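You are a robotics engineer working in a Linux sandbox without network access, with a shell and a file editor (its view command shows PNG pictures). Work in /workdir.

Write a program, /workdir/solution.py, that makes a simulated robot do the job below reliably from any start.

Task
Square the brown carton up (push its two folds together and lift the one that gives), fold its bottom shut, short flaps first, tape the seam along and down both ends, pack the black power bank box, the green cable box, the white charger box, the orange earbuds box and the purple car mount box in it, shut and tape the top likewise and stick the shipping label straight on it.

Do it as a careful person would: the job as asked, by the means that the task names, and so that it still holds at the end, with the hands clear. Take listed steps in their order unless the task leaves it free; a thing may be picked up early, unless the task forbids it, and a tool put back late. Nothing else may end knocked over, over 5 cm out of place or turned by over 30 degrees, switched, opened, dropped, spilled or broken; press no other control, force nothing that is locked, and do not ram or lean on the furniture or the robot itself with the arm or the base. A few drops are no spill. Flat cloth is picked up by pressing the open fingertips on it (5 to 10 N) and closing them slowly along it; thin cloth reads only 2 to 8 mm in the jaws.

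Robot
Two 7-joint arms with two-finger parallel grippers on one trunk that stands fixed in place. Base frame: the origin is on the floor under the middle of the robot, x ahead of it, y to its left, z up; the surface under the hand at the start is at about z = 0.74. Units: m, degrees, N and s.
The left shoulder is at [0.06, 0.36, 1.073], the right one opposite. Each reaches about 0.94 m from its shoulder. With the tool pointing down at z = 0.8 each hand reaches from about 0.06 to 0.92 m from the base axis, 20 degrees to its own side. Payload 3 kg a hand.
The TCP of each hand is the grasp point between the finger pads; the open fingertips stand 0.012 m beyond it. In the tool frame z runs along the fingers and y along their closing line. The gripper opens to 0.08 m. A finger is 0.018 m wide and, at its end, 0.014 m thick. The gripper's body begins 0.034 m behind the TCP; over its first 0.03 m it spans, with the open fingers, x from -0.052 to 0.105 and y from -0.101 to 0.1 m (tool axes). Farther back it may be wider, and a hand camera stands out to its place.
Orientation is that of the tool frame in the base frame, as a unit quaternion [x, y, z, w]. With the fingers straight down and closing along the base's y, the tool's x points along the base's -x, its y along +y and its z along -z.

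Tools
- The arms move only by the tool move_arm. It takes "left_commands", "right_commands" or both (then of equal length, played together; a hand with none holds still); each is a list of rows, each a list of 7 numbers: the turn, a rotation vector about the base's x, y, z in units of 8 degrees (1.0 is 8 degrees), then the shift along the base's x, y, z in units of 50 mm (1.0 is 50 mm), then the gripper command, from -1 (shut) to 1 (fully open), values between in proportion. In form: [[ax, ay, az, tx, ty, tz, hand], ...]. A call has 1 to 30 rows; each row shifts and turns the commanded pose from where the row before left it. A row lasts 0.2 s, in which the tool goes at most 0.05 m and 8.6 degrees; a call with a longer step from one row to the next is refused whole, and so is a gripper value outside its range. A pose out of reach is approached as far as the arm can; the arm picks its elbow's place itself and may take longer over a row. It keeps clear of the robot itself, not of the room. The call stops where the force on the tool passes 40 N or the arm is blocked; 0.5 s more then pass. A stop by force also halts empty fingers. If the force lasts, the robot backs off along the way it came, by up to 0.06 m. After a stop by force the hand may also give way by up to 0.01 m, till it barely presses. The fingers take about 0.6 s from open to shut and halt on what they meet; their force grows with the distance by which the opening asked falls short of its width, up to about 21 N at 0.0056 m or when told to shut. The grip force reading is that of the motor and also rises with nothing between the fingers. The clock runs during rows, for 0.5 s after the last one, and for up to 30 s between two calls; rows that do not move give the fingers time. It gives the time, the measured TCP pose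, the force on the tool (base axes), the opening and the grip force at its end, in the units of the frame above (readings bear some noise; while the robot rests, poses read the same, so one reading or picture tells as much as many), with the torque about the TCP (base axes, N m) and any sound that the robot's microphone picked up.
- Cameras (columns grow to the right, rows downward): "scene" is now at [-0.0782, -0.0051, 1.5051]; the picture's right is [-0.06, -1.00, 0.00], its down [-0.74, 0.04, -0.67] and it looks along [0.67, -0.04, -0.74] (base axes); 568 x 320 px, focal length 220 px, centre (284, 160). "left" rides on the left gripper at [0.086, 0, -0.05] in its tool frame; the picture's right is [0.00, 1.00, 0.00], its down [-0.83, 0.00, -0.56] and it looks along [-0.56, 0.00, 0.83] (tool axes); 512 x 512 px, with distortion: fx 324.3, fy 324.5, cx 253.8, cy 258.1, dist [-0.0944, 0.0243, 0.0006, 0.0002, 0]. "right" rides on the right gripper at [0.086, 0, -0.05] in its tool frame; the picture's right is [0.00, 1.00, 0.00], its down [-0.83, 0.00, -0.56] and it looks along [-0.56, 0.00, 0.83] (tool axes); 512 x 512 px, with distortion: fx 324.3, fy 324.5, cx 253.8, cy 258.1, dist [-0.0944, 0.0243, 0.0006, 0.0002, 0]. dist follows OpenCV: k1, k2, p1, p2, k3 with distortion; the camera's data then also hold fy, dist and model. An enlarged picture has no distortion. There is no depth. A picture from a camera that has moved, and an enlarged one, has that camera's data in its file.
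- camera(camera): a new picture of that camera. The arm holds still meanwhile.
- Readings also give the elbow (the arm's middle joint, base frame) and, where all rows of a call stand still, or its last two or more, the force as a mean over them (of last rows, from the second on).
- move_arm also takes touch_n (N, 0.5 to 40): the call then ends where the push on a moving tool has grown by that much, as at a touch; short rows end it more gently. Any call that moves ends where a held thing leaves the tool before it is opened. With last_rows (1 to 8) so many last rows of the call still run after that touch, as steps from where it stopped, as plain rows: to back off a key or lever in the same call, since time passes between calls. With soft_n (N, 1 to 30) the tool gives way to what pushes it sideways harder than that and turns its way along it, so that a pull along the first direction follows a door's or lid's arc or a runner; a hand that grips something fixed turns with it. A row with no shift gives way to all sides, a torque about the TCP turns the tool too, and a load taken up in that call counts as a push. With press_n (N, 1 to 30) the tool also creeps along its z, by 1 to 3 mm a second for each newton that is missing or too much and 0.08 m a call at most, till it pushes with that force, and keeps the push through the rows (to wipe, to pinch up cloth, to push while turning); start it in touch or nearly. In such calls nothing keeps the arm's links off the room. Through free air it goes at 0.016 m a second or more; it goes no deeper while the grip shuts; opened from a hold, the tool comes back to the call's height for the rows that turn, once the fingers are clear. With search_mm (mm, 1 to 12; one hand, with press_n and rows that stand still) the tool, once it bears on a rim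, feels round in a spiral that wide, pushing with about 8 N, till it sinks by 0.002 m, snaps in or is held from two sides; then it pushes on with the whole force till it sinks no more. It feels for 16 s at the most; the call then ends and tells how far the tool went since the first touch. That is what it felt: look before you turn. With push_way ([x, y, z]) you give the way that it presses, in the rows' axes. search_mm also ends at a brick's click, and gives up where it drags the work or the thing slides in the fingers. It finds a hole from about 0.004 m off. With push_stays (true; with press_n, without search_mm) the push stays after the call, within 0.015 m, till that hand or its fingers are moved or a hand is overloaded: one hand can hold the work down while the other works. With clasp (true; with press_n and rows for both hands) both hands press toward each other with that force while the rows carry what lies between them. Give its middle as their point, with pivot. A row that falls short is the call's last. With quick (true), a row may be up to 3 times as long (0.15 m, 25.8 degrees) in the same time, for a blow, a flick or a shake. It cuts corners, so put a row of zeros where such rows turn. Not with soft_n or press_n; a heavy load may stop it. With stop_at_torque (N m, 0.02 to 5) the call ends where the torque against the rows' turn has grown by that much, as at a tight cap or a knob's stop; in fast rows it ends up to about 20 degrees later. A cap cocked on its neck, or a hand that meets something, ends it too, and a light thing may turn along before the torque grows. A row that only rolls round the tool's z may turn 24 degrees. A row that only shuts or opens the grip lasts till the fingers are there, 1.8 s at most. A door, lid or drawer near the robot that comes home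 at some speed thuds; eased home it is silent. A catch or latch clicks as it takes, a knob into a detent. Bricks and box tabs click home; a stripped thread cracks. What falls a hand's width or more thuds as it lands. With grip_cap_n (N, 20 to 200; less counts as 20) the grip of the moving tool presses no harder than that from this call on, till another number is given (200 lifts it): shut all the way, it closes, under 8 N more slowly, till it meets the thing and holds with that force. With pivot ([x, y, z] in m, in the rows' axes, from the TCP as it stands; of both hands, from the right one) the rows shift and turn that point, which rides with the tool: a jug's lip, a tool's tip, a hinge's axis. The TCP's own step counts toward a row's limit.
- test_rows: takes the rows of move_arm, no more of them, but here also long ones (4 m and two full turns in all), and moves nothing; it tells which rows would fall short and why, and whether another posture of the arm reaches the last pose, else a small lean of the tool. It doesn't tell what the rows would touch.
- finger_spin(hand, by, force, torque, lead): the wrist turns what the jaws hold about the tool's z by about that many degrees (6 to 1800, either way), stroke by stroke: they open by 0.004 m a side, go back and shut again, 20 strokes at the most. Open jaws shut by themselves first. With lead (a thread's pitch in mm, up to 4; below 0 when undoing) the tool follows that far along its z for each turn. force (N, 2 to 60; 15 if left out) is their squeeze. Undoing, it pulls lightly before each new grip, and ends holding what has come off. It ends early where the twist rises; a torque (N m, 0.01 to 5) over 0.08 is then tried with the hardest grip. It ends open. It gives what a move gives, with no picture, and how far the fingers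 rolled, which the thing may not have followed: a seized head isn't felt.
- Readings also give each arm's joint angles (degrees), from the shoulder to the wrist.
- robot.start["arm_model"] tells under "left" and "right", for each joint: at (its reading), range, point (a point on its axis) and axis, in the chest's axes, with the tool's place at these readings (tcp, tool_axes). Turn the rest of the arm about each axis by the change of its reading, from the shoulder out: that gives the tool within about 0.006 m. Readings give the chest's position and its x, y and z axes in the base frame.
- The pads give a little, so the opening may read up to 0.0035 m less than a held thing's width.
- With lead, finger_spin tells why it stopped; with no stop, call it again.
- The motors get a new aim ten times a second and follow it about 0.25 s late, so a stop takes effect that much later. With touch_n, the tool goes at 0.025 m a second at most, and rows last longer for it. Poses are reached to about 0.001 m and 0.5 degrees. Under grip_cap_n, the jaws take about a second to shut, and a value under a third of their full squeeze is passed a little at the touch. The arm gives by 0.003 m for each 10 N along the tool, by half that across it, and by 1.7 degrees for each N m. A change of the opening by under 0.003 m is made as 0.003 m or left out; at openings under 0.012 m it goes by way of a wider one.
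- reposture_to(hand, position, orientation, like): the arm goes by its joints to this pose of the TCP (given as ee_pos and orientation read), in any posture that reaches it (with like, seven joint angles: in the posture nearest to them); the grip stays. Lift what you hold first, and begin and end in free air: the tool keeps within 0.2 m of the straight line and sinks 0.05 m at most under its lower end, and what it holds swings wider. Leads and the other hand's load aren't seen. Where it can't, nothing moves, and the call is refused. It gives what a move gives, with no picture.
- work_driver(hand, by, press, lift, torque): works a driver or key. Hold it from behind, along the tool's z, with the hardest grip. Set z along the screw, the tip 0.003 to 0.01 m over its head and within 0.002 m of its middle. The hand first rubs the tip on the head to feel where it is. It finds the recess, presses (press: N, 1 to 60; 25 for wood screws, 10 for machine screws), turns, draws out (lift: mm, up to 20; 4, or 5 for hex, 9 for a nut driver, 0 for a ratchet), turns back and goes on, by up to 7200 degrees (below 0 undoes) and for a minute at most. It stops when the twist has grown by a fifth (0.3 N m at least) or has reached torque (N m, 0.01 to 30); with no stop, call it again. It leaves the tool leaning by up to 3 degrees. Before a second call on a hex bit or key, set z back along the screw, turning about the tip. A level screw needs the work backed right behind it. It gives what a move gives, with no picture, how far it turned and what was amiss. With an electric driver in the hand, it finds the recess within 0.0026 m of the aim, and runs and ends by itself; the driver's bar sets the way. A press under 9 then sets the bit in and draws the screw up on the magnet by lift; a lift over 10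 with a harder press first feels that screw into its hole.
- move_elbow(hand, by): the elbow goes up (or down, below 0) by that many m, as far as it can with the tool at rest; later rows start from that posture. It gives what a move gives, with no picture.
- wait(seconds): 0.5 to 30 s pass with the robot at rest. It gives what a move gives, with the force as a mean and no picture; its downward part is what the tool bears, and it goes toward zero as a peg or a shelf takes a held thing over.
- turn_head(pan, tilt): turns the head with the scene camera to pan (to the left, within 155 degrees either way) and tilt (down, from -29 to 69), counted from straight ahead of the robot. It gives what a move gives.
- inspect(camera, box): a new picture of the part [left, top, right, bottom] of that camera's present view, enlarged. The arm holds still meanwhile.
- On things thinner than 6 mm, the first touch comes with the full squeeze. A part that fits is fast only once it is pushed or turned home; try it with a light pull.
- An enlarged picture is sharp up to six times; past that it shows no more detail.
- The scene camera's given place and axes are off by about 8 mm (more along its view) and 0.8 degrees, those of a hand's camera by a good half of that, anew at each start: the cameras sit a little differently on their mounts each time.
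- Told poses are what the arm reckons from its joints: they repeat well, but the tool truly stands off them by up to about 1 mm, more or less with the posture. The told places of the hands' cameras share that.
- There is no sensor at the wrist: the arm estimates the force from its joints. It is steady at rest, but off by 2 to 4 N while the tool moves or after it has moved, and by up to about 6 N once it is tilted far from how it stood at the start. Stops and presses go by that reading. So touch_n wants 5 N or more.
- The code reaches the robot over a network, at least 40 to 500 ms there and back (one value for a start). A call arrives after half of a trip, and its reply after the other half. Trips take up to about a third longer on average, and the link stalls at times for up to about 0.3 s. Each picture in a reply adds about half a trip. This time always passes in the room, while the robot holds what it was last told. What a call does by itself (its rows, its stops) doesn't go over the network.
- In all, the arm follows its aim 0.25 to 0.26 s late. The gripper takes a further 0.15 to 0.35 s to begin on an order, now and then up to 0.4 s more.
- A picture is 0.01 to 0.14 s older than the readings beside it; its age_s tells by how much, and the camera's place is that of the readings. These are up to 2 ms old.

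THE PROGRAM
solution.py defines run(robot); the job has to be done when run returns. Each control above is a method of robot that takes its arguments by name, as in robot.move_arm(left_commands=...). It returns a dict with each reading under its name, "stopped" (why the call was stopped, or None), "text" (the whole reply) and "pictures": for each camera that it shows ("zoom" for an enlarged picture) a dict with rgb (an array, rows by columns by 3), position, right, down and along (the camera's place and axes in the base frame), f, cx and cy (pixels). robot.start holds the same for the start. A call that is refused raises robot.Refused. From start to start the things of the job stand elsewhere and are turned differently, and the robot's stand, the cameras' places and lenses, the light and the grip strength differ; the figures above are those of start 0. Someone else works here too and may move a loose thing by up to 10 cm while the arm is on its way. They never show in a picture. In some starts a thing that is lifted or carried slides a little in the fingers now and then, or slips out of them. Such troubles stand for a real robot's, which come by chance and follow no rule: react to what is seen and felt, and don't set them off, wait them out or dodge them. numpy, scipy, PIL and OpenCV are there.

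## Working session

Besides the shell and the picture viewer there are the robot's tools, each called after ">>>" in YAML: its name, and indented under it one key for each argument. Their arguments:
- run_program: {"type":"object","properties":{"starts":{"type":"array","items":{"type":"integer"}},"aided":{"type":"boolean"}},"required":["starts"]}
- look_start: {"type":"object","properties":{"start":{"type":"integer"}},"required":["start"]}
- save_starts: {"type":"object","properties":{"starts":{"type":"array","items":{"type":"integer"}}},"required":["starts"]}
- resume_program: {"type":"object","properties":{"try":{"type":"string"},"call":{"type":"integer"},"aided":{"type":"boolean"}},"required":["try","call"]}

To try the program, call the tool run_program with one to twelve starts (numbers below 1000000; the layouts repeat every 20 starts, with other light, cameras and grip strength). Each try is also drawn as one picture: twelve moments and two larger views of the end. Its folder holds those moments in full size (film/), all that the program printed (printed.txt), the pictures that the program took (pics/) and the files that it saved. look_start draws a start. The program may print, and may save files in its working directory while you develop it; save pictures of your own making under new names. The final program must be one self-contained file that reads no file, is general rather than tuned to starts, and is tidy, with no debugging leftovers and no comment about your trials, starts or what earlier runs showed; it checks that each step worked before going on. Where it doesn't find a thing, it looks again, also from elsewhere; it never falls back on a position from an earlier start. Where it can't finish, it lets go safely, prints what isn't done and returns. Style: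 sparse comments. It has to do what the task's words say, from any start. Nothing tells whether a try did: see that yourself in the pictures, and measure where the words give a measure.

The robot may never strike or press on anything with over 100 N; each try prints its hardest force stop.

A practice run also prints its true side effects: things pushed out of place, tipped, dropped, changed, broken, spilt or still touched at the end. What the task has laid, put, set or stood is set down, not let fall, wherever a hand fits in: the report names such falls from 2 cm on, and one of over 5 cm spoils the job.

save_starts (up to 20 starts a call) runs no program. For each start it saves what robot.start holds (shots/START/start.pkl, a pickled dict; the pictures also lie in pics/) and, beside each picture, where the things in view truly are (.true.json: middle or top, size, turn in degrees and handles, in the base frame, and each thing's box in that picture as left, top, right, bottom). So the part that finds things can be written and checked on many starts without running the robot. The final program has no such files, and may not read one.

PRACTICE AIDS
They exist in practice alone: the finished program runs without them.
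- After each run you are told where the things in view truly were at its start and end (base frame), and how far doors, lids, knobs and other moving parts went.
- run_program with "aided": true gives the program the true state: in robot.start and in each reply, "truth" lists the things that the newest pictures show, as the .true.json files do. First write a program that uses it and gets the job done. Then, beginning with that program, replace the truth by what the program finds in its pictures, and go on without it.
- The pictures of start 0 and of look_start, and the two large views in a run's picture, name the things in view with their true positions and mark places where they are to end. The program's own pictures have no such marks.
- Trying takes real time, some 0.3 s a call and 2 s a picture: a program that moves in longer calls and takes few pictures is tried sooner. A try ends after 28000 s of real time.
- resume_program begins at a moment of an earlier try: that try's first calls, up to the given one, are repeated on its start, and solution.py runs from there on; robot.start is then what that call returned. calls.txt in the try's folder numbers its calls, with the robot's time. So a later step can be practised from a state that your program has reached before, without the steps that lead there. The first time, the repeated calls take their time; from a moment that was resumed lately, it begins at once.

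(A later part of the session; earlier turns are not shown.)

```bash
cd /workdir; cmp solution.py old/sol_099_tidy.py && cmp solution.py runs/099_start209/solution.py && echo same; grep -n -E "open\(|pickle|truth|os\.|sys\.|sleep|imwrite|\.save\(|np\.load" solution.py; sed -n 1,400p solution.py
```

```text
same
"""Squares up a flat carton, tapes its bottom, packs five boxes, tapes its top and labels it."""
from contextlib import suppress
from functools import lru_cache, partial
from itertools import combinations, product

import cv2
import numpy as np
from scipy.optimize import least_squares
from scipy.spatial.transform import Rotation

HANDS = ('left', 'right')
SIDES = (1, -1)
X, Y, Z = np.eye(3)
inv, norm = np.linalg.inv, np.linalg.norm

TABLE = 0.74
END, SIDE, HINGE, TOP = 0.1138, 0.0787, 0.077, 0.0025
ROLLER = np.array([0.1415, -0.0505, 0])
BOXES = {'black power bank box': (0.056, 0.1, 0.028), 'green cable box': (0.042, 0.1, 0.024),
         'white charger box': (0.052, 0.07, 0.034), 'orange earbuds box': (0.052, 0.052, 0.03),
         'purple car mount box': (0.05, 0.062, 0.034)}
CAMERAS = (*HANDS, 'scene')
# log green, log red over green, log blue over green; and their spreads
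COLOURS = {'black': ((4.2, 0.02, 0), (0.6, 0.1, 0.1)), 'green': ((4.9, -0.6, -0.36), (0.7, 0.3, 0.2)),
           'white': ((5.5, 0.02, -0.02), (0.25, 0.07, 0.07)), 'orange': ((4.9, 0.52, -0.95), (0.7, 0.18, 0.3)),
           'purple': ((4.6, 0.38, 0.3), (0.7, 0.2, 0.16)), 'red': ((4.4, 0.8, -0.06), (0.7, 0.25, 0.12)),
           'brown': ((4.9, 0.23, -0.3), (0.4, 0.08, 0.09)), 'blue': ((5.1, -0.08, 0.06), (0.4, 0.06, 0.06))}
SKEW = -10  # the carton's turn while it is folded, packed and taped at its far end
PITCH = 27  # the lean of the hand that packs
# for each box: the hand's roll when it lets go, the height of what it is laid on, and how far under its top it is held
STOWAGE = dict(black=(22, 0.006, 0.003), green=(-18, 0.008, 0), white=(0, -0.003, 0.003), orange=(22, 0.028, 0.003), purple=(0, 0.03, 0.003))


class Stuck(Exception):
    """A step did not work."""


def sind(degrees):
    return np.sin(np.radians(degrees))


def cosd(degrees):
    return np.cos(np.radians(degrees))


def unit(v):
    v = np.asarray(v, float)
    return v / norm(v, axis=-1, keepdims=True)


def turn(axis, degrees):
    return Rotation.from_rotvec(unit(axis) * np.radians(degrees)).as_matrix()


def rotvec(R):
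    return Rotation.from_matrix(R).as_rotvec(degrees=True)


def pose(p=(0, 0, 0), R=np.eye(3)):
    T = np.eye(4)
    T[:3, :3], T[:3, 3] = R, p
    return T


def flat(x, y, z, yaw):
    return pose([x, y, z], turn(Z, yaw))


def yaw_of(T):
    return np.degrees(np.arctan2(T[1, 0], T[0, 0]))


def aim(z, x):
    """Tool axes with the fingers along z and the camera's side toward x."""
    z = unit(z)
    x = unit(x - z * np.dot(x, z))
    return np.column_stack([x, np.cross(z, x), z])


def at(T, p):
    return np.asarray(p, float) @ T[:3, :3].T + T[:3, 3]


def shifted(T, d):
    return pose(T[:3, 3] + d, T[:3, :3])


def raised(T, z):
    return shifted(T, max(0, z - T[2, 3]) * Z)


def about(point, axis, degrees):
    R = turn(axis, degrees)
    return pose(point - R @ point, R)


def between(A, B, t):
    R = Rotation.from_rotvec(t * rotvec(B[:3, :3] @ A[:3, :3].T), degrees=True).as_matrix()
    return pose(A[:3, 3] + t * (B[:3, 3] - A[:3, 3]), R @ A[:3, :3])


def apart(A, B):
    """Distance and angle between two poses."""
    return norm(A[:3, 3] - B[:3, 3]), norm(rotvec(A[:3, :3] @ B[:3, :3].T))


def close(A, B, distance, angle):
    return np.less(apart(A, B), (distance, angle)).all()


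DOWN = aim(-Z, -X)
TIP = pose(-0.012 * Z)  # the TCP as seen from the fingertips


class Arm:
    """Kinematics of one arm."""
    REST = np.array([0, 15, 15, 120, 20, 65, -45.])
    WEIGHT = np.array([1, 0.3, 1.5, 0.2, 0.35, 0.5, 0.1])

    def __init__(self, model, chest):
        self.zero, self.range = np.array(model['at']), np.array(model['range'])
        self.points = at(chest, model['point'])
        self.axes = unit(model['axis']) @ chest[:3, :3].T
        self.tool = chest @ pose(model['tcp'], Rotation.from_matrix(np.array(model['tool_axes']).T).as_matrix())

    def chain(self, q):
        T, points, axes = np.eye(4), [], []
        for p, a, d in zip(self.points, self.axes, q - self.zero):
            points.append(at(T, p))
            axes.append(T[:3, :3] @ a)
            T = T @ about(p, a, d)
        return T @ self.tool, np.array(points), np.array(axes)

    def solve(self, goal, seed):
        q = np.array(seed, float)
        for _ in range(60):
            T, points, axes = self.chain(q)
            miss = np.r_[goal[:3, 3] - T[:3, 3], 0.2 * np.radians(rotvec(goal[:3, :3] @ T[:3, :3].T))]
            J = np.vstack([np.cross(axes, T[:3, 3] - points).T, 0.2 * axes.T])
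            free = np.linalg.svd(J)[2][-1]
            step = J.T @ np.linalg.solve(J @ J.T + 2e-4 * np.eye(6), miss)
            step += 0.5 * free * (free @ (self.WEIGHT * np.radians(self.REST - q)))
            q = np.clip(q + np.degrees(step) * min(1, 0.4 / np.abs(step).max()), *(self.range + [3, -3]).T)
            if np.abs(step).max() < 2e-3:
                break
        return q, norm(miss)

    def posture(self, goal):
        tries = [self.solve(goal, [0, 20, 20, 120, bend, 65, roll]) for bend in (10, 70) for roll in (-150, -45, 60)]
        return min(tries, key=lambda t: 1e7 * max(t[1] - 0.002, 0) + self.WEIGHT @ (t[0] - self.REST) ** 2)[0]

    def reaches(self, goal, bend=-90):
        """Whether the arm gets to a pose with its wrist bent by that much at least."""
        q = self.posture(goal)
        return close(self.chain(q)[0], goal, 0.003, 1) and q[5] > bend


class Rig:
    """Leads both hands by poses instead of rows."""

    def __init__(self, robot):
        self.robot, self.now = robot, robot.start
        chest = pose(self.now['chest position'], np.array(self.now['chest axes']).T)
        self.arms = {h: Arm(self.now['arm_model'][h], chest) for h in HANDS}
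        self.cmd, self.idle, self.heard = {}, {}, ''
        self.opening = {h: 0.08 for h in HANDS}
        self.settle(*HANDS)

    def call(self, name, **arguments):
        try:
            reply = getattr(self.robot, name)(**arguments)
        except self.robot.Refused as why:
            raise Stuck(f'{name} was refused ({why})')
        if 'left_ee_pos' in reply:
            self.now = reply
        return reply

    def tcp(self, h):
        return pose(self.now[h + '_ee_pos'], Rotation.from_quat(self.now[h + '_orientation']).as_matrix())

    def joints(self, h):
        return np.array(self.now[h + '_joint angles'])

    def gap(self, h):
        return self.now[h + '_finger_gap']

    def holds(self, h, width, slack=0.007):
        return self.opening[h] == 0 and abs(self.gap(h) - width) < slack

    def load(self, h):
        """The force on a hand, counted from its last rest in free air."""
        return np.array(self.now[h + '_contact_force']) - self.idle[h]

    def settle(self, *hands):
        for h in hands:
            self.cmd[h], self.idle[h] = self.tcp(h), np.array(self.now[h + '_contact_force'])

    def move(self, left=None, right=None, speed=0.22, spin=38, grip=None, rest=0, free=False, **options):
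        """Plays a pose or a list of poses for each hand; free says that they end in free air."""
        ways = {h: w if isinstance(w, list) else [w] for h, w in zip(HANDS, (left, right)) if w is not None}
        self.opening.update(grip or {})
        for h in grip or {}:
            ways.setdefault(h, [self.cmd[h]])
        rows, last = {h: [] for h in ways}, {h: self.cmd[h] for h in ways}
        for i in range(max(map(len, ways.values()))):
            goal = {h: w[min(i, len(w) - 1)] for h, w in ways.items()}
            n = int(np.ceil(max(max(d / speed, a / spin, 0.01) for d, a in (apart(goal[h], last[h]) for h in ways)) / 0.2 - 1e-6))
            for h in ways:
                step = np.r_[rotvec(goal[h][:3, :3] @ last[h][:3, :3].T) / 8, (goal[h] - last[h])[:3, 3] / 0.05]
                rows[h] += [(step / n).tolist()] * n
            last = goal
        rows = {h: [row + [self.opening[h] / 0.04 - 1] for row in rows[h] + [[0.0] * 6] * max(rest, free)] for h in ways}
        self.heard = ''
        for k in range(0, max(map(len, rows.values())), 30):
            reply = self.call('move_arm', **{h + '_commands': rows[h][k:k + 30] for h in ways}, **options)
            self.heard += f"{reply.get('heard') or ''} "
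            trouble = reply['stopped'] or next((reply[key] for key in reply if 'out of reach' in key), None)
            if trouble:
                self.cmd.update({h: self.tcp(h) for h in ways})
                raise Stuck(trouble)
        self.cmd.update(last)
        if free:
            self.settle(*ways)

    def one(self, h, way, **options):
        self.move(**{h: way}, **options)

    def pairs(self, make, *way, **options):
        self.move(*[[make(s, *w) for w in way] for s in SIDES], **options)

    def grip(self, rest=0, **openings):
        self.move(grip=openings, rest=rest)

    def swing(self, h, goal, over):
        """Poses up to a height, across while the wrist turns as its joints would, and down to the goal."""
        arm, a, b = self.arms[h], raised(self.cmd[h], over), raised(goal, over)
        q0, q1 = self.joints(h), arm.posture(goal)
        if apart(a, b)[1] < 30 and abs(q1 - q0)[6] < 60:
            return [a, between(a, b, 0.5), b, goal]
        across = [pose(between(a, b, t)[:3, 3], arm.chain(q0 + t * (q1 - q0))[0][:3, :3]) for t in np.arange(1, 6) / 6]
        return [a, *across, b, goal]

    def go(self, left=None, right=None, over=0, **options):
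        self.move(*[None if T is None else self.swing(h, T, over) for h, T in zip(HANDS, (left, right))], free=True, **options)

    def repose(self, h, T, like):
        q = self.arms[h].solve(T, like)[0]
        self.call('reposture_to', hand=h, position=T[:3, 3].tolist(), like=q.tolist(),
                  orientation=Rotation.from_matrix(T[:3, :3]).as_quat().tolist())
        self.settle(h)

    def straighten(self, h, slack):
        """Brings an arm whose posture has drifted back to the plain one."""
        plain = self.arms[h].posture(self.cmd[h])
        if np.abs(self.joints(h) - plain).max() > slack:
            with suppress(Stuck):
                self.repose(h, self.cmd[h], plain)

    def park(self, *hands):
        """Takes empty hands up and out to their sides."""
        homes = {h: pose([0.42, s * 0.38, 1.13], DOWN) for h, s in zip(HANDS, SIDES) if h in hands}
        try:
            self.go(**homes, over=1.06, speed=0.24)
        except Stuck:
            for h, T in homes.items():
                self.feel(h, raised(self.cmd[h], 1.08), 20)
                self.repose(h, T, self.arms[h].posture(T))
        for h in hands:
            self.straighten(h, 15)

    def withdraw(self, *hands):
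        """Backs empty hands off whatever they touch and parks them."""
        for h in hands:
            self.feel(h, self.tcp(h) @ pose(-0.03 * Z), 20)
        self.park(*hands)

    def feel(self, h, T, force):
        """Goes slowly toward T and stops at a touch; gives how far it stayed short."""
        with suppress(Stuck):
            self.one(h, T, speed=0.06, touch_n=force)
        return apart(self.tcp(h), T)[0]

    def bear(self, h, T, way, force, most=0.009):
        """Goes to T and on along way till the hand presses with about that force."""
        self.one(h, T, speed=0.05, rest=2)
        gone = 0
        while (lack := force + self.load(h) @ way) > 2:
            if gone >= most:
                raise Stuck(f'the {h} hand finds nothing to press on')
            gone += min(lack / 2800, 0.003)
            self.one(h, shifted(T, gone * way), speed=0.03, rest=2)


class View:
    """A picture with its camera's place; fix is the shift and turn by which the camera sits off its mount."""

    def __init__(self, camera, picture, fix=np.zeros(6), screens=()):
        self.camera, self.rgb, self.screens = camera, picture['rgb'], list(screens)
        self.size = np.array(self.rgb.shape[1::-1])
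        self.f = np.array([picture['f'], picture.get('fy') or picture['f']])
        self.centre = np.array([picture['cx'], picture['cy']]) - 0.5
        self.dist = np.zeros(5) if picture.get('dist') is None else np.array(picture['dist'], float)
        self.told = pose(picture['position'], np.column_stack([picture[k] for k in ('right', 'down', 'along')]))
        self.log = cv2.GaussianBlur(np.log(self.rgb.astype(np.float32) + 12), (0, 0), 0.7)
        self.mend(fix)

    def mend(self, fix):
        self.pose = self.told @ pose(fix[:3], Rotation.from_rotvec(fix[3:]).as_matrix())
        self.origin = self.pose[:3, 3]

    def pixels(self, points):
        """Where points show; those far out of the picture get a place outside it."""
        x, y, z = np.moveaxis((points - self.origin) @ self.pose[:3, :3], -1, 0)
        x, y = np.clip([x, y] / np.maximum(z, 1e-4), -1.7, 1.7)
        (k1, k2, p1, p2, _), r = self.dist, x * x + y * y
        s = 1 + r * (k1 + r * k2)
        return np.stack([x * s + 2 * p1 * x * y + p2 * (r + 2 * x * x), y * s + 2 * p2 * x * y + p1 * (r + 2 * y * y)], -1) * self.f + self.centre

    def rays(self, pixels):
        xy = cv2.undistortPoints(((pixels - self.centre) / self.f)[:, None], np.eye(3), self.dist)[:, 0]
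        return unit(np.c_[xy, np.ones(len(xy))])

    def shows(self, pixels, margin=2):
        return ((pixels > margin) & (pixels < self.size - 1 - margin)).all(-1)

    def sample(self, pixels):
        """Log colours at pixels (rows, columns, 2); not a number outside the picture."""
        return cv2.remap(self.log, pixels.astype(np.float32), None, cv2.INTER_LINEAR, borderValue=(np.nan,) * 3)


def calibrate(views):
    """How each camera sits off its mount: rays to features that two views share have to meet."""
    def features(view):
        found, looks = sift.detectAndCompute(cv2.cvtColor(view.rgb, cv2.COLOR_RGB2GRAY), None)
        if len(found) < 8:
            return np.zeros((2, 3)), np.zeros((2, 128))
        return view.rays(np.array([k.pt for k in found])), np.sqrt(looks / looks.sum(1, keepdims=True))

    def meet(a, ra, b, rb):
        n, d = np.cross(ra, rb), b - a
        s = np.sum(n * n, 1) + 1e-12
        ta, tb = (np.sum(np.cross(d, r) * n, 1) / s for r in (rb, ra))
        return np.sum(d * n, 1) / np.sqrt(s) / (np.hypot(ta, tb) + 1e-9), ta, tb

    def placed(poses, index, rays):
        return poses[index, :3, 3], np.einsum('nij,nj->ni', poses[index, :3, :3], rays)

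    def misses(x):
        for view in views:
            view.mend(x.reshape(3, 6)[CAMERAS.index(view.camera)])
        poses = np.array([view.pose for view in views])
        return meet(*placed(poses, first, ra), *placed(poses, second, rb))[0]

    sift, pairs = cv2.SIFT_create(1200, contrastThreshold=0.015, enable_precise_upscale=True), []
    seen = [features(view) for view in views]
    for i, j in combinations(range(len(views)), 2):
        A, B, alike = views[i].told, views[j].told, seen[i][1] @ seen[j][1].T
        best, top = alike.argmax(1), np.partition(alike, -2)[:, -2:]
        ok = (alike.argmax(0)[best] == np.arange(len(best))) & (1 - top[:, 1] < 0.7 * (1 - top[:, 0]))
        ra, rb = seen[i][0][ok], seen[j][0][best[ok]]
        miss, ta, tb = meet(A[:3, 3], ra @ A[:3, :3].T, B[:3, 3], rb @ B[:3, :3].T)
        ok = (abs(miss) < 0.03) & (np.minimum(ta, tb) > 0.17) & (ta < 2)
        if apart(A, B)[0] > 0.04 and ok.sum() >= 6:
            pairs += [(i, j, a, b, min(1, 5 / np.sqrt(ok.sum()))) for a, b in zip(ra[ok], rb[ok])]
    if len(pairs) < 200:
        raise Stuck('the cameras share too little to be calibrated')
    first, second, ra, rb, weight = map(np.array, zip(*pairs))
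    x, spread = np.zeros(18), np.repeat([0.003, 0.005, 0.003, 0.005, 0.006, 0.009], 3)
    for scale in (0.01, 0.004, 0.002, 0.0015):
        def costs(x):
            e = misses(x) / scale
            return np.r_[weight * np.sign(e) * np.sqrt(np.log1p(e * e)), x / spread]
        x = least_squares(costs, x, x_scale=spread, max_nfev=8).x
    misses(x)
    return dict(zip(CAMERAS, x.reshape(3, 6)))


# ---- models: lists of prisms, each a pose and a shape (corners counterclockwise, half the height)

def prism(T, corners, z, x=0, y=0):
    return T @ pose([x, y, sum(z) / 2]), (corners, (z[1] - z[0]) / 2)


def block(T, x, y, z):
    a, b = (x[1] - x[0]) / 2, (y[1] - y[0]) / 2
    return prism(T, ((a, b), (-a, b), (-a, -b), (a, -b)), z, sum(x) / 2, sum(y) / 2)


def disc(T, x, y, radius, z):
    angles = np.linspace(0, 360, 16 if radius > 0.02 else 8, endpoint=False)
    return prism(T, tuple(zip(radius * cosd(angles), radius * sind(angles))), z, x, y)


@lru_cache(maxsize=500)
def outline(shape):
    """A prism's edges in short pieces, and the normals and offsets of its faces."""
    corners, h = np.array(shape[0]), shape[1]
    after = np.roll(corners, -1, 0)
    lines = [((*p, z), (*q, z)) for p, q in zip(corners, after) for z in {h, -h}]
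    lines += [((*p, -h), (*p, h)) for p in corners if len(corners) == 4]
```

```bash
cd /workdir && sed -n 400,700p solution.py
```

```text
    lines += [((*p, -h), (*p, h)) for p in corners if len(corners) == 4]
    pieces = []
    for p, q in np.array(lines):
        if norm(q - p) > 0.007:
            marks = np.linspace(p, q, int(norm(q - p) / 0.025) + 2)
            pieces += zip(marks, marks[1:])
    normals = np.cross(unit(np.c_[after - corners, np.zeros(len(corners))]), Z)
    return np.array(pieces), np.vstack([normals, Z, -Z]), np.r_[np.sum(normals[:, :2] * corners, 1), h, h]


def pieces_of(solids):
    return np.concatenate([at(T, outline(shape)[0]) for T, shape in solids])


def hidden(origin, points, solids):
    covered, reach = np.zeros(len(points), bool), norm(points - origin, axis=1)
    for T, shape in solids:
        _, normals, offsets = outline(shape)
        normals = normals @ T[:3, :3].T
        rate = unit(origin - points) @ normals.T
        t = (offsets - (points - T[:3, 3]) @ normals.T) / np.where(rate == 0, 1e-9, rate)
        enter, leave = np.where(rate < 0, t, 0).max(1), np.where(rate < 0, np.inf, t).min(1)
        covered |= np.minimum(leave, reach) - np.maximum(enter, 0) > 0.001
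    return covered


def clearance(points, solids):
    return min((at(inv(T), points) @ outline(shape)[1].T - outline(shape)[2]).max(-1).min() for T, shape in solids)


def panel(T, length, inset, upper, lower):
    """A wall of the carton with its flaps; T is at its upper rim, with x outward."""
    thick, wide = (-0.0018, 0.0018), (0.0025 - length / 2, length / 2 - 0.0025)
    return [block(T, thick, (-length / 2, length / 2), (inset - 0.101, -inset)),
            block(T @ pose(-inset * Z, turn(Y, -upper)), thick, wide, (0, 0.0755)),
            block(T @ pose((inset - 0.101) * Z, turn(Y, lower)), thick, wide, (-0.0755, 0))]


def carton_model(K, shear, flaps, lower):
    """The flaps are the left, right, near and far one; lower is the fold of those underneath."""
    across = 0.0767 * np.array([-sind(shear), cosd(shear), 0])
    walls = ((across, 90, 0.2215, 0), (-across, -90, 0.2215, 0),
             (-0.1115 * X, 180 + shear, 0.151, 0.004), (0.1115 * X, shear, 0.151, 0.004))
    return [solid for (p, yaw, length, inset), flap in zip(walls, flaps)
            for solid in panel(K @ flat(*p, yaw), length, inset, flap, lower)]


def blank_model(C, opened=0):
    """The flat carton; once it has been worked on, it stays open by some degrees."""
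    rise = 0.0745 * np.array([0, -cosd(opened), sind(opened)])
    walls = ((0, 0.0018, 0), (-0.1115, 0.0042, 1), (0, 0.0108, 2), (0.1105, 0.008, 1))
    return [solid for y, z, k in walls for solid in panel(C @ pose([0.0505, y, z] + k * rise, turn(X, -opened * (k == 1)) @ turn(Y, 90)),
                                                          *((0.149, 0.004) if k == 1 else (0.2215, 0)), 0, 0)]


def gun_model(G):
    return [block(G, (-0.1525, -0.0235), (-0.027, -0.006), (-0.015, 0.015)), disc(G, 0.036, 0.0095, 0.0535, (-0.023, 0.025)),
            disc(G, 0.036, 0.0095, 0.037, (0.025, 0.0255)), disc(G, *ROLLER[:2], 0.012, (-0.025, 0.026))]


def fallen_gun_model(G):
    """The gun with the side plate that it usually lies on."""
    return gun_model(G) + [prism(G, ((-0.037, -0.032), (0.147, -0.052), (0.072, 0.0245), (-0.037, 0.0245)), (-0.0275, -0.0255))]


def slab(T, size):
    """A block whose top has its middle at T."""
    return block(T, (-size[1] / 2, size[1] / 2), (-size[0] / 2, size[0] / 2), (-size[2], 0))


def box_model(B, size):
    """A box, and the patterned band at the near end of its top."""
    return [slab(B, size), slab(B @ pose(-0.43 * size[1] * X), (size[0], 0.14 * size[1], 0))]


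def label_model(L, bend):
    """The outline of a label that hangs from its near end."""
    def across(T):
        return block(T, (0, 1e-5), (-0.038, 0.038), (0, 0))

    T = L @ pose(-0.057 * X)
    lines = [across(T)]
    for share in (0, 0.2, 0.41, 0.2, 0.13, 0.06):
        T = T @ pose(R=turn(Y, bend * share))
        lines += [block(T, (0, 0.019), (y, y + 1e-5), (0, 0)) for y in (-0.038, 0.038)]
        T = T @ pose(0.019 * X)
    return lines + [across(T)]


def hand_model(T, gap):
    fingers = [block(T @ pose(s * gap / 2 * Y, turn(Z, 90 - 90 * s)), (-0.011, 0.011), (0, wide), z)
               for s in SIDES for wide, z in ((0.017, (-0.012, 0.013)), (0.028, (-0.04, -0.012)))]
    return fingers + [block(T, (-0.033, 0.028), (-0.103, 0.103), (-0.11, -0.034)), disc(T, 0, 0, 0.055, (-0.3, -0.11))]


def arm_model(arm, joints, T, gap):
    _, points, axes = arm.chain(joints)
    links = ((points[1], points[3], 0.075), (points[3], points[5], 0.075), (points[5], points[5] - 0.07 * np.sign(points[0, 1]) * axes[5], 0.05))
    return hand_model(T, gap) + [disc(pose(p, aim(q - p, [0.3, 0.5, 0.8])), 0, 0, radius, (-0.05, round(norm(q - p), 2) + 0.05))
                                 for p, q, radius in links]


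def moved(T, p):
    return T @ flat(p[0], p[1], 0, p[2])


# ---- fitting

def edges_near(views, model, p, spans, reach):
    """For each piece of edge in sight: the picture's contrast across it, and the pixels it shifts with each parameter."""
    solids = model(p)
    ends = pieces_of(solids)
    middles = np.array([ends.mean(1)] + [pieces_of(model(p + 0.01 * step)).mean(1) for step in np.diag(spans)])
    found = []
    for view in views:
        pixels = view.pixels(ends)
        along = pixels[:, 1] - pixels[:, 0]
        ok = view.shows(pixels).all(1) & (norm(along, axis=1) > 3.5)
        ok[ok] = ~hidden(view.origin, middles[0, ok], solids + view.screens)
        if ok.any():
            normals, shifts = unit(along[ok]) @ [[0, 1], [-1, 0]], view.pixels(middles[:, ok])
            spots = view.pixels(np.linspace(*ends[ok].swapaxes(0, 1), 8, axis=1)[:, 1:-1])
            found.append((view, spots, normals, 100 * np.einsum('kni,ni->nk', shifts[1:] - shifts[0], normals)))
    if not found:
        return np.zeros((0, 3)), np.zeros((0, len(p)))
    slopes = np.concatenate([f[3] for f in found])
    radius = int(min(70, 5 + reach * np.percentile(norm(slopes, axis=1), 90)))
    steps, contrast = np.arange(-radius - 1, radius + 2), []
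    for view, spots, normals, _ in found:
        line = spots[:, :, None] + normals[:, None, None] * steps[:, None]
        colours = view.sample(line.reshape(len(line), -1, 2)).reshape(*line.shape[:3], 3).mean(1)
        contrast.append(np.nan_to_num(norm(colours[:, 2:] - colours[:, :-2], axis=-1)))
    return np.concatenate(contrast), slopes


def fit(views, model, guess, spans, reaches=(1, 0.35, 0, 0)):
    """Moves a model's edges onto those in the views, within spans of the guess. Gives also the share that met one."""
    guess, spans = np.array(guess, float), np.array(spans, float)
    u, n, share = np.zeros(len(guess)), len(guess), 0
    for reach in reaches:
        contrast, slopes = edges_near(views, model, guess + u * spans, spans, reach)
        if len(slopes) < 4:
            return guess, 0
        rows, t = np.arange(len(slopes)), np.arange(contrast.shape[1]) - contrast.shape[1] // 2
        before, after = np.roll(contrast, 1, 1), np.roll(contrast, -1, 1)
        peaks = contrast ** 2 / (contrast ** 2 + 0.1 ** 2) * ((contrast >= before) & (contrast > after))
        peaks[:, [0, -1]] = 0
        step = np.zeros(n)
        if reach:
            # try a grid of poses, then each joint of the model by itself
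            ramp = t / (2.5 + 0.3 * reach * norm(slopes, axis=1))[:, None]
            near = np.maximum(np.maximum.accumulate(peaks + ramp, 1) - ramp, np.maximum.accumulate((peaks - ramp)[:, ::-1], 1)[:, ::-1] + ramp)
            grid = np.array(list(product(np.linspace(-1, 1, 9), repeat=min(n, 3)))) @ np.eye(n)[:3]
            for moves in [grid] + [np.outer(np.linspace(-1, 1, 17), axis) for axis in np.eye(n)[3:]] + [0.25 * grid]:
                tries = step + reach * moves
                index = np.clip(np.rint(tries @ slopes.T).astype(int) - t[0], 0, len(t) - 1)
                step = tries[np.argmax(np.maximum(near[rows, index], 0).sum(1) - 0.5 * np.sum((u + tries) ** 2, 1))]
        else:
            exact = t + 0.5 * (after - before) / np.maximum(2 * contrast - before - after, 1e-6)
            for width in (3, 2, 1.5):
                pull = peaks * np.exp(-0.5 * ((exact - (slopes @ step)[:, None]) / width) ** 2)
                weight, goal = pull.max(1), exact[rows, pull.argmax(1)]
                step = np.linalg.solve(slopes.T * weight @ slopes + 4 * np.eye(n), slopes.T @ (weight * goal) - 4 * u)
            share = weight.mean()
        u += step
    return guess + u * spans, share


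def search(views, model, guess, spans, rings=1, merit=lambda solids: 0):
    """The best fit from a grid of guesses over the first two parameters, and its score."""
    def scored(start, *reaches):
        p, share = fit(views, model, start, spans, *reaches)
        return p, share + merit(model(p))

    grid = np.array(list(product(range(-rings, rings + 1), repeat=2))) @ np.diag(spans)[:2] * 1.25
    return scored(max((scored(guess + offset) for offset in grid), key=lambda f: f[1])[0], (0.35, 0, 0))


def standing_out(views, solid):
    """How well a block's outline parts one even ground from other colours inside it."""
    (T, (base, height)), scores = solid, []
    for view in views:
        rims = []
        for margin in (0.005, -0.004):
            corners = view.pixels(at(T, np.array(list(product(SIDES, repeat=3))) * [*np.add(base[0], margin), height]))
            hull = cv2.convexHull(corners.astype(np.float32))[:, 0]
            spots = np.concatenate([np.linspace(p, q, int(norm(q - p) / 3) + 1) for p, q in zip(hull, np.roll(hull, 1, 0))])
            rims.append(tones(view.sample(spots[None])[0]))
        if not np.isnan(rims[0]).any() and not hidden(view.origin, T[None, :3, 3], view.screens)[0]:
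            outer, inner = (np.exp(-0.5 * np.sum(((rim - np.median(rims[0], 0)) / [0.35, 0.06, 0.06]) ** 2, 1)) for rim in rims)
            scores.append(outer.mean() - inner.mean())
    return np.mean(scores) if scores else 0


class Plan:
    """A part of the table as seen from above, for things of one height: the median of all views."""
    CELL = 0.0025

    def __init__(self, views, z, xs, ys):
        self.z, self.corner, layers = z, np.array([xs[0], ys[0]]), []
        coarse = [int(np.ptp(r) / self.CELL / 4) + 1 for r in (xs, ys)]
        grid = np.dstack(np.meshgrid(*[np.arange(n) * 4 + 1.5 for n in coarse])) * self.CELL + self.corner
        points = np.dstack([grid, np.full(grid.shape[:2], z)])
        for view in views:
            pixels = view.pixels(points).astype(np.float32)
            pixels[hidden(view.origin, points.reshape(-1, 3), view.screens).reshape(grid.shape[:2])] = np.nan
            layers.append(view.sample(np.nan_to_num(cv2.resize(pixels, None, fx=4, fy=4), nan=-9)))
        layers = np.sort(layers, 0)
        count = np.sum(~np.isnan(layers), 0)[None]
        self.log = sum(np.take_along_axis(layers, k // 2, 0)[0] for k in (count - 1, count)) / 2

    @staticmethod
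    def edges(image, axis, along):
        """How plain an edge is that lies across that axis, over a stretch of along."""
        rise = np.nan_to_num(np.roll(image, 1, axis) - np.roll(image, -1, axis))[..., :3]
        rise = cv2.transform(cv2.blur(rise, np.minimum(along, 9)) ** 2, np.ones((1, 3)))
        return cv2.blur(cv2.dilate(rise / (rise + 0.1 ** 2), None), along)

    def front(self):
        """The x of the plainest edge that runs from side to side."""
        rise = norm(np.nan_to_num(self.log[:, 4:] - self.log[:, :-4]), axis=-1)
        return self.corner[0] + self.CELL * (2 + np.argmax(np.percentile(rise, 35, axis=0)))

    def find(self, size, yaws, colour, keep=3):
        """The likeliest poses of a rectangle, by its edges and its colour."""
        (w, l), whole, found = np.rint(np.array(size[:2]) / self.CELL).astype(int), np.array(self.log.shape[1::-1]), []
        image = np.dstack([self.log, np.nan_to_num(likeness(self.log, colour))])
        for yaw in yaws:
            R = turn(Z, yaw)[:2, :2]
            box = np.ceil(abs(R.T) @ whole).astype(int)
            M = np.c_[R, whole / 2 - R @ box / 2]
            turned = cv2.warpAffine(image, M, box, flags=cv2.INTER_LINEAR | cv2.WARP_INVERSE_MAP, borderValue=(np.nan,) * 3 + (0,))
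            inside, around = (cv2.boxFilter(turned[..., 3], -1, (l + k, w + k), normalize=False) for k in (0, 8))
            score = 4 * (inside / (l * w) - (around - inside) / (8 * (l + w + 8)))
            for axis, along, half in ((1, (1, w), l // 2), (0, (l, 1), w // 2)):
                side = self.edges(turned, axis, along)
                score += np.roll(side, half, axis) + np.roll(side, -half, axis)
            for _ in range(keep):
                _, best, _, spot = cv2.minMaxLoc(score)
                found.append((best, flat(*(M @ [*spot, 1] * self.CELL + self.corner), self.z, yaw)))
                cv2.circle(score, spot, 6, 0, -1)
        kept = []
        for _, T in sorted(found, key=lambda f: -f[0]):
            if len(kept) < keep and not any(close(T, other, 0.015, 20) for other in kept):
                kept.append(T)
        return kept


def tones(log):
    r, g, b = np.moveaxis(log, -1, 0)
    return np.stack([g, r - g, b - g], -1)


def likeness(log, colour):
    """How near log colours are to a colour, from 0 to 1."""
    middle, spread = np.array(COLOURS[colour], np.float32)
    return np.exp(-0.5 * np.sum(((tones(log) - middle) / spread) ** 2, -1))


def colour_share(views, points, colour):
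    """The share of points that show a colour, in the view that shows the most."""
    return max(np.mean((likeness(view.sample(view.pixels(points[None]))[0], colour) > 0.2) & ~hidden(view.origin, points, view.screens))
               for view in views)


def across_seam(view, K, x, z):
    """The colours on a line that crosses the seam's at x, z."""
    middle = np.array([x, 0, z])
    if hidden(view.origin, at(K, [middle]), view.screens + [slab(K, (2 * SIDE, 2 * END - 0.004, 0.1))])[0]:
        return np.zeros((51, 3))
    points = middle + np.linspace(-0.004, 0.004, 7)[:, None, None] * (X if z > 0 else Z) + np.linspace(-0.05, 0.05, 51)[:, None] * Y
    return view.sample(view.pixels(at(K, points))).mean(0)


def tape_edges(row):
    """The contrast of two edges a tape's width apart."""
    step = np.nan_to_num(norm(row[4:] + row[3:-1] - row[1:-3] - row[:-4], axis=1)) / 2
    return max(np.minimum(step[:-k], step[k:]).max() for k in (23, 24, 25))


class Thing:
    """Something on the table: a coloured rectangle at some height gives guesses, its model the exact place."""
    SPANS = (0.012, 0.008, 4)

    def __init__(self, name, colour, size, z, least, model=None, offsets=(pose(),), yaws=range(-42, 43, 3)):
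        self.name, self.colour, self.size, self.z, self.least = name, colour, size, z, least
        self.model, self.offsets, self.yaws = model or (lambda T: [slab(T, size)]), offsets, yaws
        self.place = self.home = None

    def width(self):
        """What the jaws read when they hold it, and by how much that may vary."""
        return self.size[0], 0.007

    def near(self, views, T, rings=1, **options):
        p, score = search(views, lambda p: self.model(moved(T, p)), np.zeros(3), self.SPANS, rings, **options)
        return moved(T, p), score

    def within(self, views, xs, ys, rings=0):
        guesses = Plan(views, self.z, xs, ys).find(self.size, self.yaws, self.colour)
        return max((self.near(views, T @ offset, rings) for T in guesses for offset in self.offsets), key=lambda f: f[1])
```

```bash
cd /workdir && sed -n 700,985p solution.py
```

```text
    def take(self, place, score):
        if score < self.least:
            raise Stuck(f'the {self.name} is not in sight')
        self.place = place
        return place

    def register(self, views, xs, ys):
        self.home = self.take(*self.within(views, xs, ys))
        return self.home


class Box(Thing):
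    def __init__(self, name, size, mat, banded=True):
        super().__init__(name, name.split()[0], size, mat.z + size[2], 0.85, partial(box_model, size=size) if banded else None,
                         (pose(), flat(0, 0, 0, 180))[:1 + banded], range(-90, 90, 6))
        self.mat = mat

    def tipped(self):
        w, l, h = self.size
        return [Box(self.name, size, self.mat, False) for size in {(h, l, w), (h, w, l)}]

    def on_mat(self, T):
        return (abs(at(inv(self.mat.place), T[:3, 3])[:2]) < np.divide(self.mat.size[1::-1], 2)).all()

    def near(self, views, T, rings=1):
        def merit(solids):
            top = at(solids[0][0], list(product(*np.outer(self.size[1::-1], np.linspace(-0.3, 0.3, 5)), [self.size[2] / 2])))
            foreign = max(colour_share(views, top, colour) for colour in {'green', 'orange', 'purple'} - {self.colour})
            return standing_out(views, solids[0]) - max(0, 2 * foreign - 0.4)

        T = flat(*T[:2, 3], (self.mat.z if self.on_mat(T) else TABLE) + self.size[2], yaw_of(T))
        return super().near(views, T, rings, merit=merit)

    def within(self, views, xs, ys, rings=1):
        return super().within(views, xs, ys, rings)


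class Blank(Thing):
    def __init__(self):
        super().__init__('flat carton', 'brown', (0.37, 0.253), TABLE + 0.009, 0.37, blank_model, [pose([0, 0.075, -0.009])])

    def near(self, views, T, rings=1):
        fits = [search(views, lambda p: blank_model(moved(T, p), opened), np.zeros(3), self.SPANS, rings) for opened in (0, 3, 5.5, 8)]
        p, score = max(fits, key=lambda f: f[1])
        return moved(T, p), score


class Gun(Thing):
    # roll, pitch and height of the handle: lying properly, upside down, on its roller, and rocked back or forth on its roll
    RESTS = ((0, 0, 0.029), (180, 0, 0.026), (90, 7, 0.018), (-90, 21, 0.033), (-90, -50, 0.165), (-90, -25, 0.13), (-90, 0, 0.08))

    def __init__(self):
        super().__init__('tape gun', 'red', (0.025, 0.13), TABLE, 0.55, gun_model, yaws=range(-90, 90, 5))

    @staticmethod
    def roll(T):
        return 90 * round(np.arctan2(T[2, 1], T[2, 2]) / np.radians(90))

    def width(self):
        return (0.04, 0.022) if self.roll(self.place) else super().width()

    def near(self, views, T, rings=1):
        def placed(p):
            return pose(T[:3, 3] + p[[0, 1, 3]], turn(Z, p[2]) @ turn(X, p[4]) @ turn(Y, p[5]) @ T[:3, :3])

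        def merit(solids):
            handle, hub = at(solids[0][0], np.outer(np.linspace(-0.055, 0.045, 12), X)), solids[1][0][None, :3, 3]
            unseen = all(hidden(view.origin, hub, view.screens)[0] or not view.shows(view.pixels(hub))[0] for view in views)
            return 0.3 * min(0, colour_share(views, handle, 'red') - 0.5) - 0.15 * unseen

        if T[2, 2] > 0.999:
            return super().near(views, T, rings, merit=merit)
        p, score = search(views, lambda p: fallen_gun_model(placed(p)), np.zeros(6), (0.018, 0.018, 7, 0.004, 4, 8), rings, merit)
        return placed(p), score - 0.08

    def within(self, views, xs, ys, rings=0):
        def red_line(pitch, height, yaw):
            """Where in space such a handle would show red in the most views, with none beside it."""
            R = turn(Z, yaw) @ turn(Y, -pitch)
            score = sum(weight * np.roll(red[..., k], (-i, -j), (0, 1)) for v, weight in ((0, 4), (0.03, -1), (-0.03, -1))
                        for i, j, k in np.rint((np.linspace([-0.06, v, 0], [0.06, v, 0], 7) @ R.T + height * Z) / cell).astype(int))
            score = cv2.blur(score.astype(np.float32), (3, 3)).ravel()
            return score.max(), flat(*columns[score.argmax(), 0] + (height + 0.016) * Z, yaw)

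        best, cell = (None, -1), 0.006
        space = np.stack(np.meshgrid(np.arange(*xs, cell), np.arange(*ys, cell), TABLE + np.arange(40) * cell, indexing='ij'), -1)
        columns = space.reshape(-1, 40, 3)
        red = sum(likeness(view.sample(view.pixels(columns)), 'red') > 0.15 for view in views).reshape(space.shape[:3])
        for roll, pitch, height in self.RESTS:
            if best[1] < 0.7:
                guesses = Plan(views, TABLE + height + 0.016, xs, ys).find((0.025, 0.13 * cosd(pitch)), self.yaws, self.colour)
                guesses = [T @ flat(0, 0, 0, yaw) for T in guesses for yaw in (0, 180)]
                guesses += [max((red_line(pitch, height, side + yaw) for yaw in self.yaws[::2]), key=lambda f: f[0])[1] for side in (0, 180)]
                rest = pose(-0.016 * Z, turn(Y, -pitch) @ turn(X, roll)) @ pose([0.088, 0.0165, 0])
                best = max(best, *(self.near(views, T @ rest, rings) for T in guesses), key=lambda f: f[1])
        turned = [about(at(best[0], -0.088 * X), Z, yaw) @ best[0] for yaw in (0, -15, 15) if best[1] < 0.7]
        return max([best, *(self.near(views, T) for T in turned)], key=lambda f: f[1])


class Eyes(Rig):
    """Knows where things are. K is the carton's frame: at the middle of its upper rim, x along the seam."""
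    # x, y, z, yaw and pitch of the left hand; the right one mirrors them
    LOOKOUTS = ((0.38, 0.45, 1.15, 0, 0), (0.58, 0.33, 1.07, 170, 15), (0.55, 0.3, 1.05, 90, 25),
                (0.5, 0.3, 1.05, 45, -15), (0.52, 0.3, 1.05, 0, 25), (0.38, 0.2, 1.15, 0, 0))

    def __init__(self, robot):
        super().__init__(robot)
        self.head, self.fix = View('scene', robot.start['pictures']['scene']), dict.fromkeys(CAMERAS, np.zeros(6))
        self.mat = Thing('mat', 'blue', (0.23, 0.33, 0.008), TABLE + 0.008, 0.5)
        self.blank, self.gun = Blank(), Gun()
        self.label = Thing('label', 'white', (0.076, 0.114, 0), TABLE + 0.0755, 0.6)
        self.boxes = [Box(name, size, self.mat) for name, size in BOXES.items()]

    def look(self, *hands, centre=None, half=0.17):
        """Views from those hands, and from the head round a centre."""
        pictures = [(h, self.call('camera', camera=h)['pictures'][h]) for h in hands]
        if centre is not None:
            reach = half * self.head.f / norm(centre - self.head.origin) * self.head.size / self.head.size[1]
            middle = np.clip(self.head.pixels(np.array(centre)), 20, self.head.size - 20)
            box = np.clip([middle - reach, middle + reach], 0, self.head.size).astype(int).ravel().tolist()
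            pictures.append(('scene', self.call('inspect', camera='scene', box=box)['pictures']['zoom']))
        arms = [s for h in HANDS for s in arm_model(self.arms[h], self.joints(h), self.tcp(h), self.gap(h))]
        return [View(camera, picture, self.fix[camera], arms) for camera, picture in pictures]

    def tour(self, hands, lookouts, up=0):
        views = []
        for x, y, z, yaw, pitch in lookouts:
            self.go(**{h: pose([x, s * y, z + up], turn(Z, -s * yaw) @ turn(Y, pitch) @ DOWN) for h, s in zip(HANDS, SIDES) if h in hands})
            views += self.look(*hands)
        return views

    def survey(self):
        views = []
        for up in (0, 0.06):
            views += self.tour(HANDS, self.LOOKOUTS[:1], up)
            for centre in ([0.6, 0.25, 0.76], [0.6, -0.25, 0.76], [0.85, 0.05, 0.85]):
                views += self.look(centre=centre, half=0.2 + up)
            views += self.tour(HANDS, self.LOOKOUTS[1:], up)
            try:
                return self.take_stock(views)
            except Stuck:
                if up:
                    raise

    def take_stock(self, views):
        self.fix = calibrate(views)
        M = self.mat.register(views, (0.2, 1), (0, 0.75))
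        x, y = M[:2, 3]
        self.edge = Plan(views, TABLE, (max(x - 0.33, 0.25), x - 0.14), (-0.45, 0.5)).front() - 0.002
        xs = self.edge - 0.08, self.edge + 0.45
        self.bound = at(M, [self.edge + 0.12 - x, -self.mat.size[0] / 2, 0])[1]
        self.lane = np.clip(0, self.bound - 0.27, self.bound - 0.21)
        self.blank.register(views, xs, (y - 0.7, y - 0.03))
        self.gun.register(views, xs, (-0.75, y - 0.3))
        self.label.register(views, xs, (-0.8, self.gun.home[1, 3] + 0.05))
        for box in self.boxes:
            box.register(views, (x - 0.22, x + 0.22), (y - 0.17, y + 0.17))

    def see(self, thing, *hands, half=None):
        """Looks for a thing where it was; if it is not plainly there, round about."""
        x, y, z = thing.place[:3, 3]
        views = self.look(*hands, centre=half and [x, y, z], half=half)
        found = thing.near(views, thing.place)
        if found[1] < 1.2 * thing.least or not close(found[0], thing.place, 0.01, 6):
            views += self.look(centre=[x, y, z], half=0.25)
            reach = 0.13 + max(thing.size)
            found = max(thing.near(views, found[0]), thing.within(views, (x - reach, x + reach), (y - reach, y + reach)), key=lambda f: f[1])
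        return thing.take(*found)

    def scan(self, h, centre):
        """Views from several places over a hand's side of the table, and the ranges of x and y that they cover."""
        self.one(h, raised(self.cmd[h], 1.0))
        views = self.tour([h], self.LOOKOUTS[:1]) + self.look(centre=centre, half=0.3) + self.tour([h], self.LOOKOUTS[2:5], 0.03)
        return views, (self.edge - 0.08, self.edge + 0.56), (-0.3, 0.75) if h == 'left' else (-0.8, 0.3)

    def find(self, thing, h):
        with suppress(Stuck):
            return self.see(thing, h, half=0.17)
        return thing.take(*thing.within(*self.scan(h, thing.place[:3, 3])))

    def is_still_there(self, thing, h):
        T, views = thing.place, self.look(h, centre=thing.place[:3, 3])
        p, share = fit(views, lambda p: thing.model(moved(T, p)), np.zeros(3), (0.008, 0.006, 4))
        return share > 0.48 and close(moved(T, p), T, 0.007, 6)

    def see_tube(self, T):
        """The opened carton lies on a short wall and leans; T is its middle once it is pushed upright."""
        def model(p):
            R = turn(X, p[3]) @ np.column_stack([Z, Y, -X])
            return carton_model(moved(T, p) @ pose([-0.0505, -0.007 - 0.1115 * sind(p[3]), 0.1115 * (cosd(p[3]) - 1)], R), p[3], [0] * 4, 0)

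        views = self.look(*HANDS, centre=T[:3, 3])
        for rings in (1, 4):
            p, share = search(views, model, np.array([0, 0, 0, -18]), (0.015, 0.015, 4, 10), rings)
            if share > 0.48:
                return moved(T, p)
        raise Stuck('the carton has not opened to a tube')

    def see_carton(self, *expected, hands=HANDS):
        """Finds the carton; its flaps may stand anywhere between as they were and as expected."""
        def model(p):
            return carton_model(moved(K, p), p[3], p[4:], 0 if K[2, 3] > TABLE + 0.14 else 90)

        K, spans, expected = self.K, (0.02, 0.02, 6, 3, 12, 12, 12, 12), np.r_[expected, self.flaps[len(expected):]]
        others = [(4 + k, angle) for k, (a, b) in enumerate(zip(self.flaps, expected))
                  for angle in np.linspace(a, b, int(abs(a - b) / 22) + 1, endpoint=False)]
        views, fits = self.look(*hands, centre=K[:3, 3]), []
        for rings in (1, 4):
            p, share = search(views, model, np.r_[0, 0, 0, 0, expected], spans, rings)
            for k, angle in others:
                if abs(angle - p[k]) > 12:
                    other, better = fit(views, model, np.where(np.arange(8) == k, angle, p), np.r_[np.divide(spans[:4], 8), spans[4:]], (1, 0))
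                    if better > share + 0.02:
                        p, share = other, better
            fits.append((p, share))
            if rings > 1 or share > 0.53 and norm(p[:2]) < 0.025:
                break
            views += self.look(centre=K[:3, 3], half=0.25)
        p, share = max(fits, key=lambda f: f[1] - 0.05 * (norm(f[0][:2]) > 0.025))
        if share < 0.43:
            raise Stuck('the carton is not in sight')
        self.K, self.flaps = moved(K, p), list(p[4:])
        return views

    def in_hand(self, droop=None):
        """The TCP in the gun's frame."""
        return pose(self.held, turn(Y, -(self.droop if droop is None else droop)) @ DOWN)

    def see_held_gun(self, sideways=0.005):
        def model(p):
            return gun_model(T @ inv(pose([p[1], p[4] - 0.0165, p[2]], turn(Z, -p[3]) @ turn(Y, -p[0]) @ DOWN)))

        T, (u, _, w) = self.tcp('right'), self.held
        views = self.look('right', centre=(T @ inv(self.in_hand()))[:3, 3], half=0.22)
        fits = [fit(views, model, [droop, u + du, w, 0, 0], (8, 0.008, sideways, 0.7, 0.002))
                for droop in (self.droop, -15, 0, 12, 24) for du in (0, -0.01)]
        p, share = max(fits, key=lambda f: f[1])
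        if share < 0.45 or not self.holds('right', 0.022):
            raise Stuck('the tape gun does not sit in the hand')
        self.held, self.droop = np.array([p[1], -0.0165, p[2]]), p[0]

    def see_inside(self, box):
        """How far along the carton its mouth shows a box's colour; None if it shows too little of it."""
        views = self.see_carton(hands=['left'])
        x, y = np.meshgrid(np.arange(-0.1, 0.1, 0.0025), np.arange(-0.06, 0.07, 0.0025))
        points = at(self.K, np.dstack([x, y, np.full_like(x, -0.05)]))
        shown = max((x[likeness(view.sample(view.pixels(points)), box.colour) > 0.3] for view in views), key=len)
        return np.median(shown) if len(shown) * 0.0025 ** 2 > 0.18 * box.size[0] * box.size[1] else None

    def see_tape(self):
        """Whether the flaps stay shut, and whether tape shows at each of some spots along the seam and down the ends."""
        self.flaps[:2] = 50, 50
        views = self.see_carton(90, 90)
        along = [(x, 0.003) for x in np.linspace(-0.105, 0.105, 22)]
        rows = [across_seam(views[2], self.K, *spot) for spot in along[2:-2]]
        if any(row[20:31].mean() < min(row[:6].mean(), row[-6:].mean()) - 0.45 for row in rows):
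            self.flaps[:2] = np.minimum(self.flaps[:2], 55)
            return False, [False]
        self.flaps = [90] * 4
        self.go(self.K @ pose([0.095, 0.12, 0.08], aim(-Z, X + 0.7 * Y)), over=self.K[2, 3] + 0.16)
        views += self.look('left')
        self.park('left')
        return True, [max(tape_edges(across_seam(view, self.K, *spot)) for view in views) > 0.075
                      for spot in [*along, *product((-END, END), (-0.015, -0.033)), (-END, -0.047)]]

    def see_held_label(self, S):
        """How the label hangs off the place S that it is meant for."""
        def model(p):
            return label_model(S @ flat(p[0], p[1], p[4], p[2]) @ pose(R=turn(X, p[5])), p[3])

        views = self.look('left', centre=S[:3, 3], half=0.12)
        p, share = max((search(views, model, np.array([0, 0, yaw, 21, 0.044, -16.5]), (0.005, 0.005, 5, 4, 0.002, 2))
                        for yaw in (0, -10, 10)), key=lambda f: f[1])
        if share < 0.55:
            raise Stuck('the label is not in the hand')
        return flat(p[0], p[1], 0, p[2]) if share > 0.78 else pose()

    def see_stuck_label(self, S):
        T, share = self.label.near(self.look('left', centre=S[:3, 3], half=0.12), S)
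        if share < 0.55 or not close(T, S, 0.02, 8):
            raise Stuck('the label does not lie straight on the carton')


def persist(step, recover, tries=3):
    for trial in range(tries):
```

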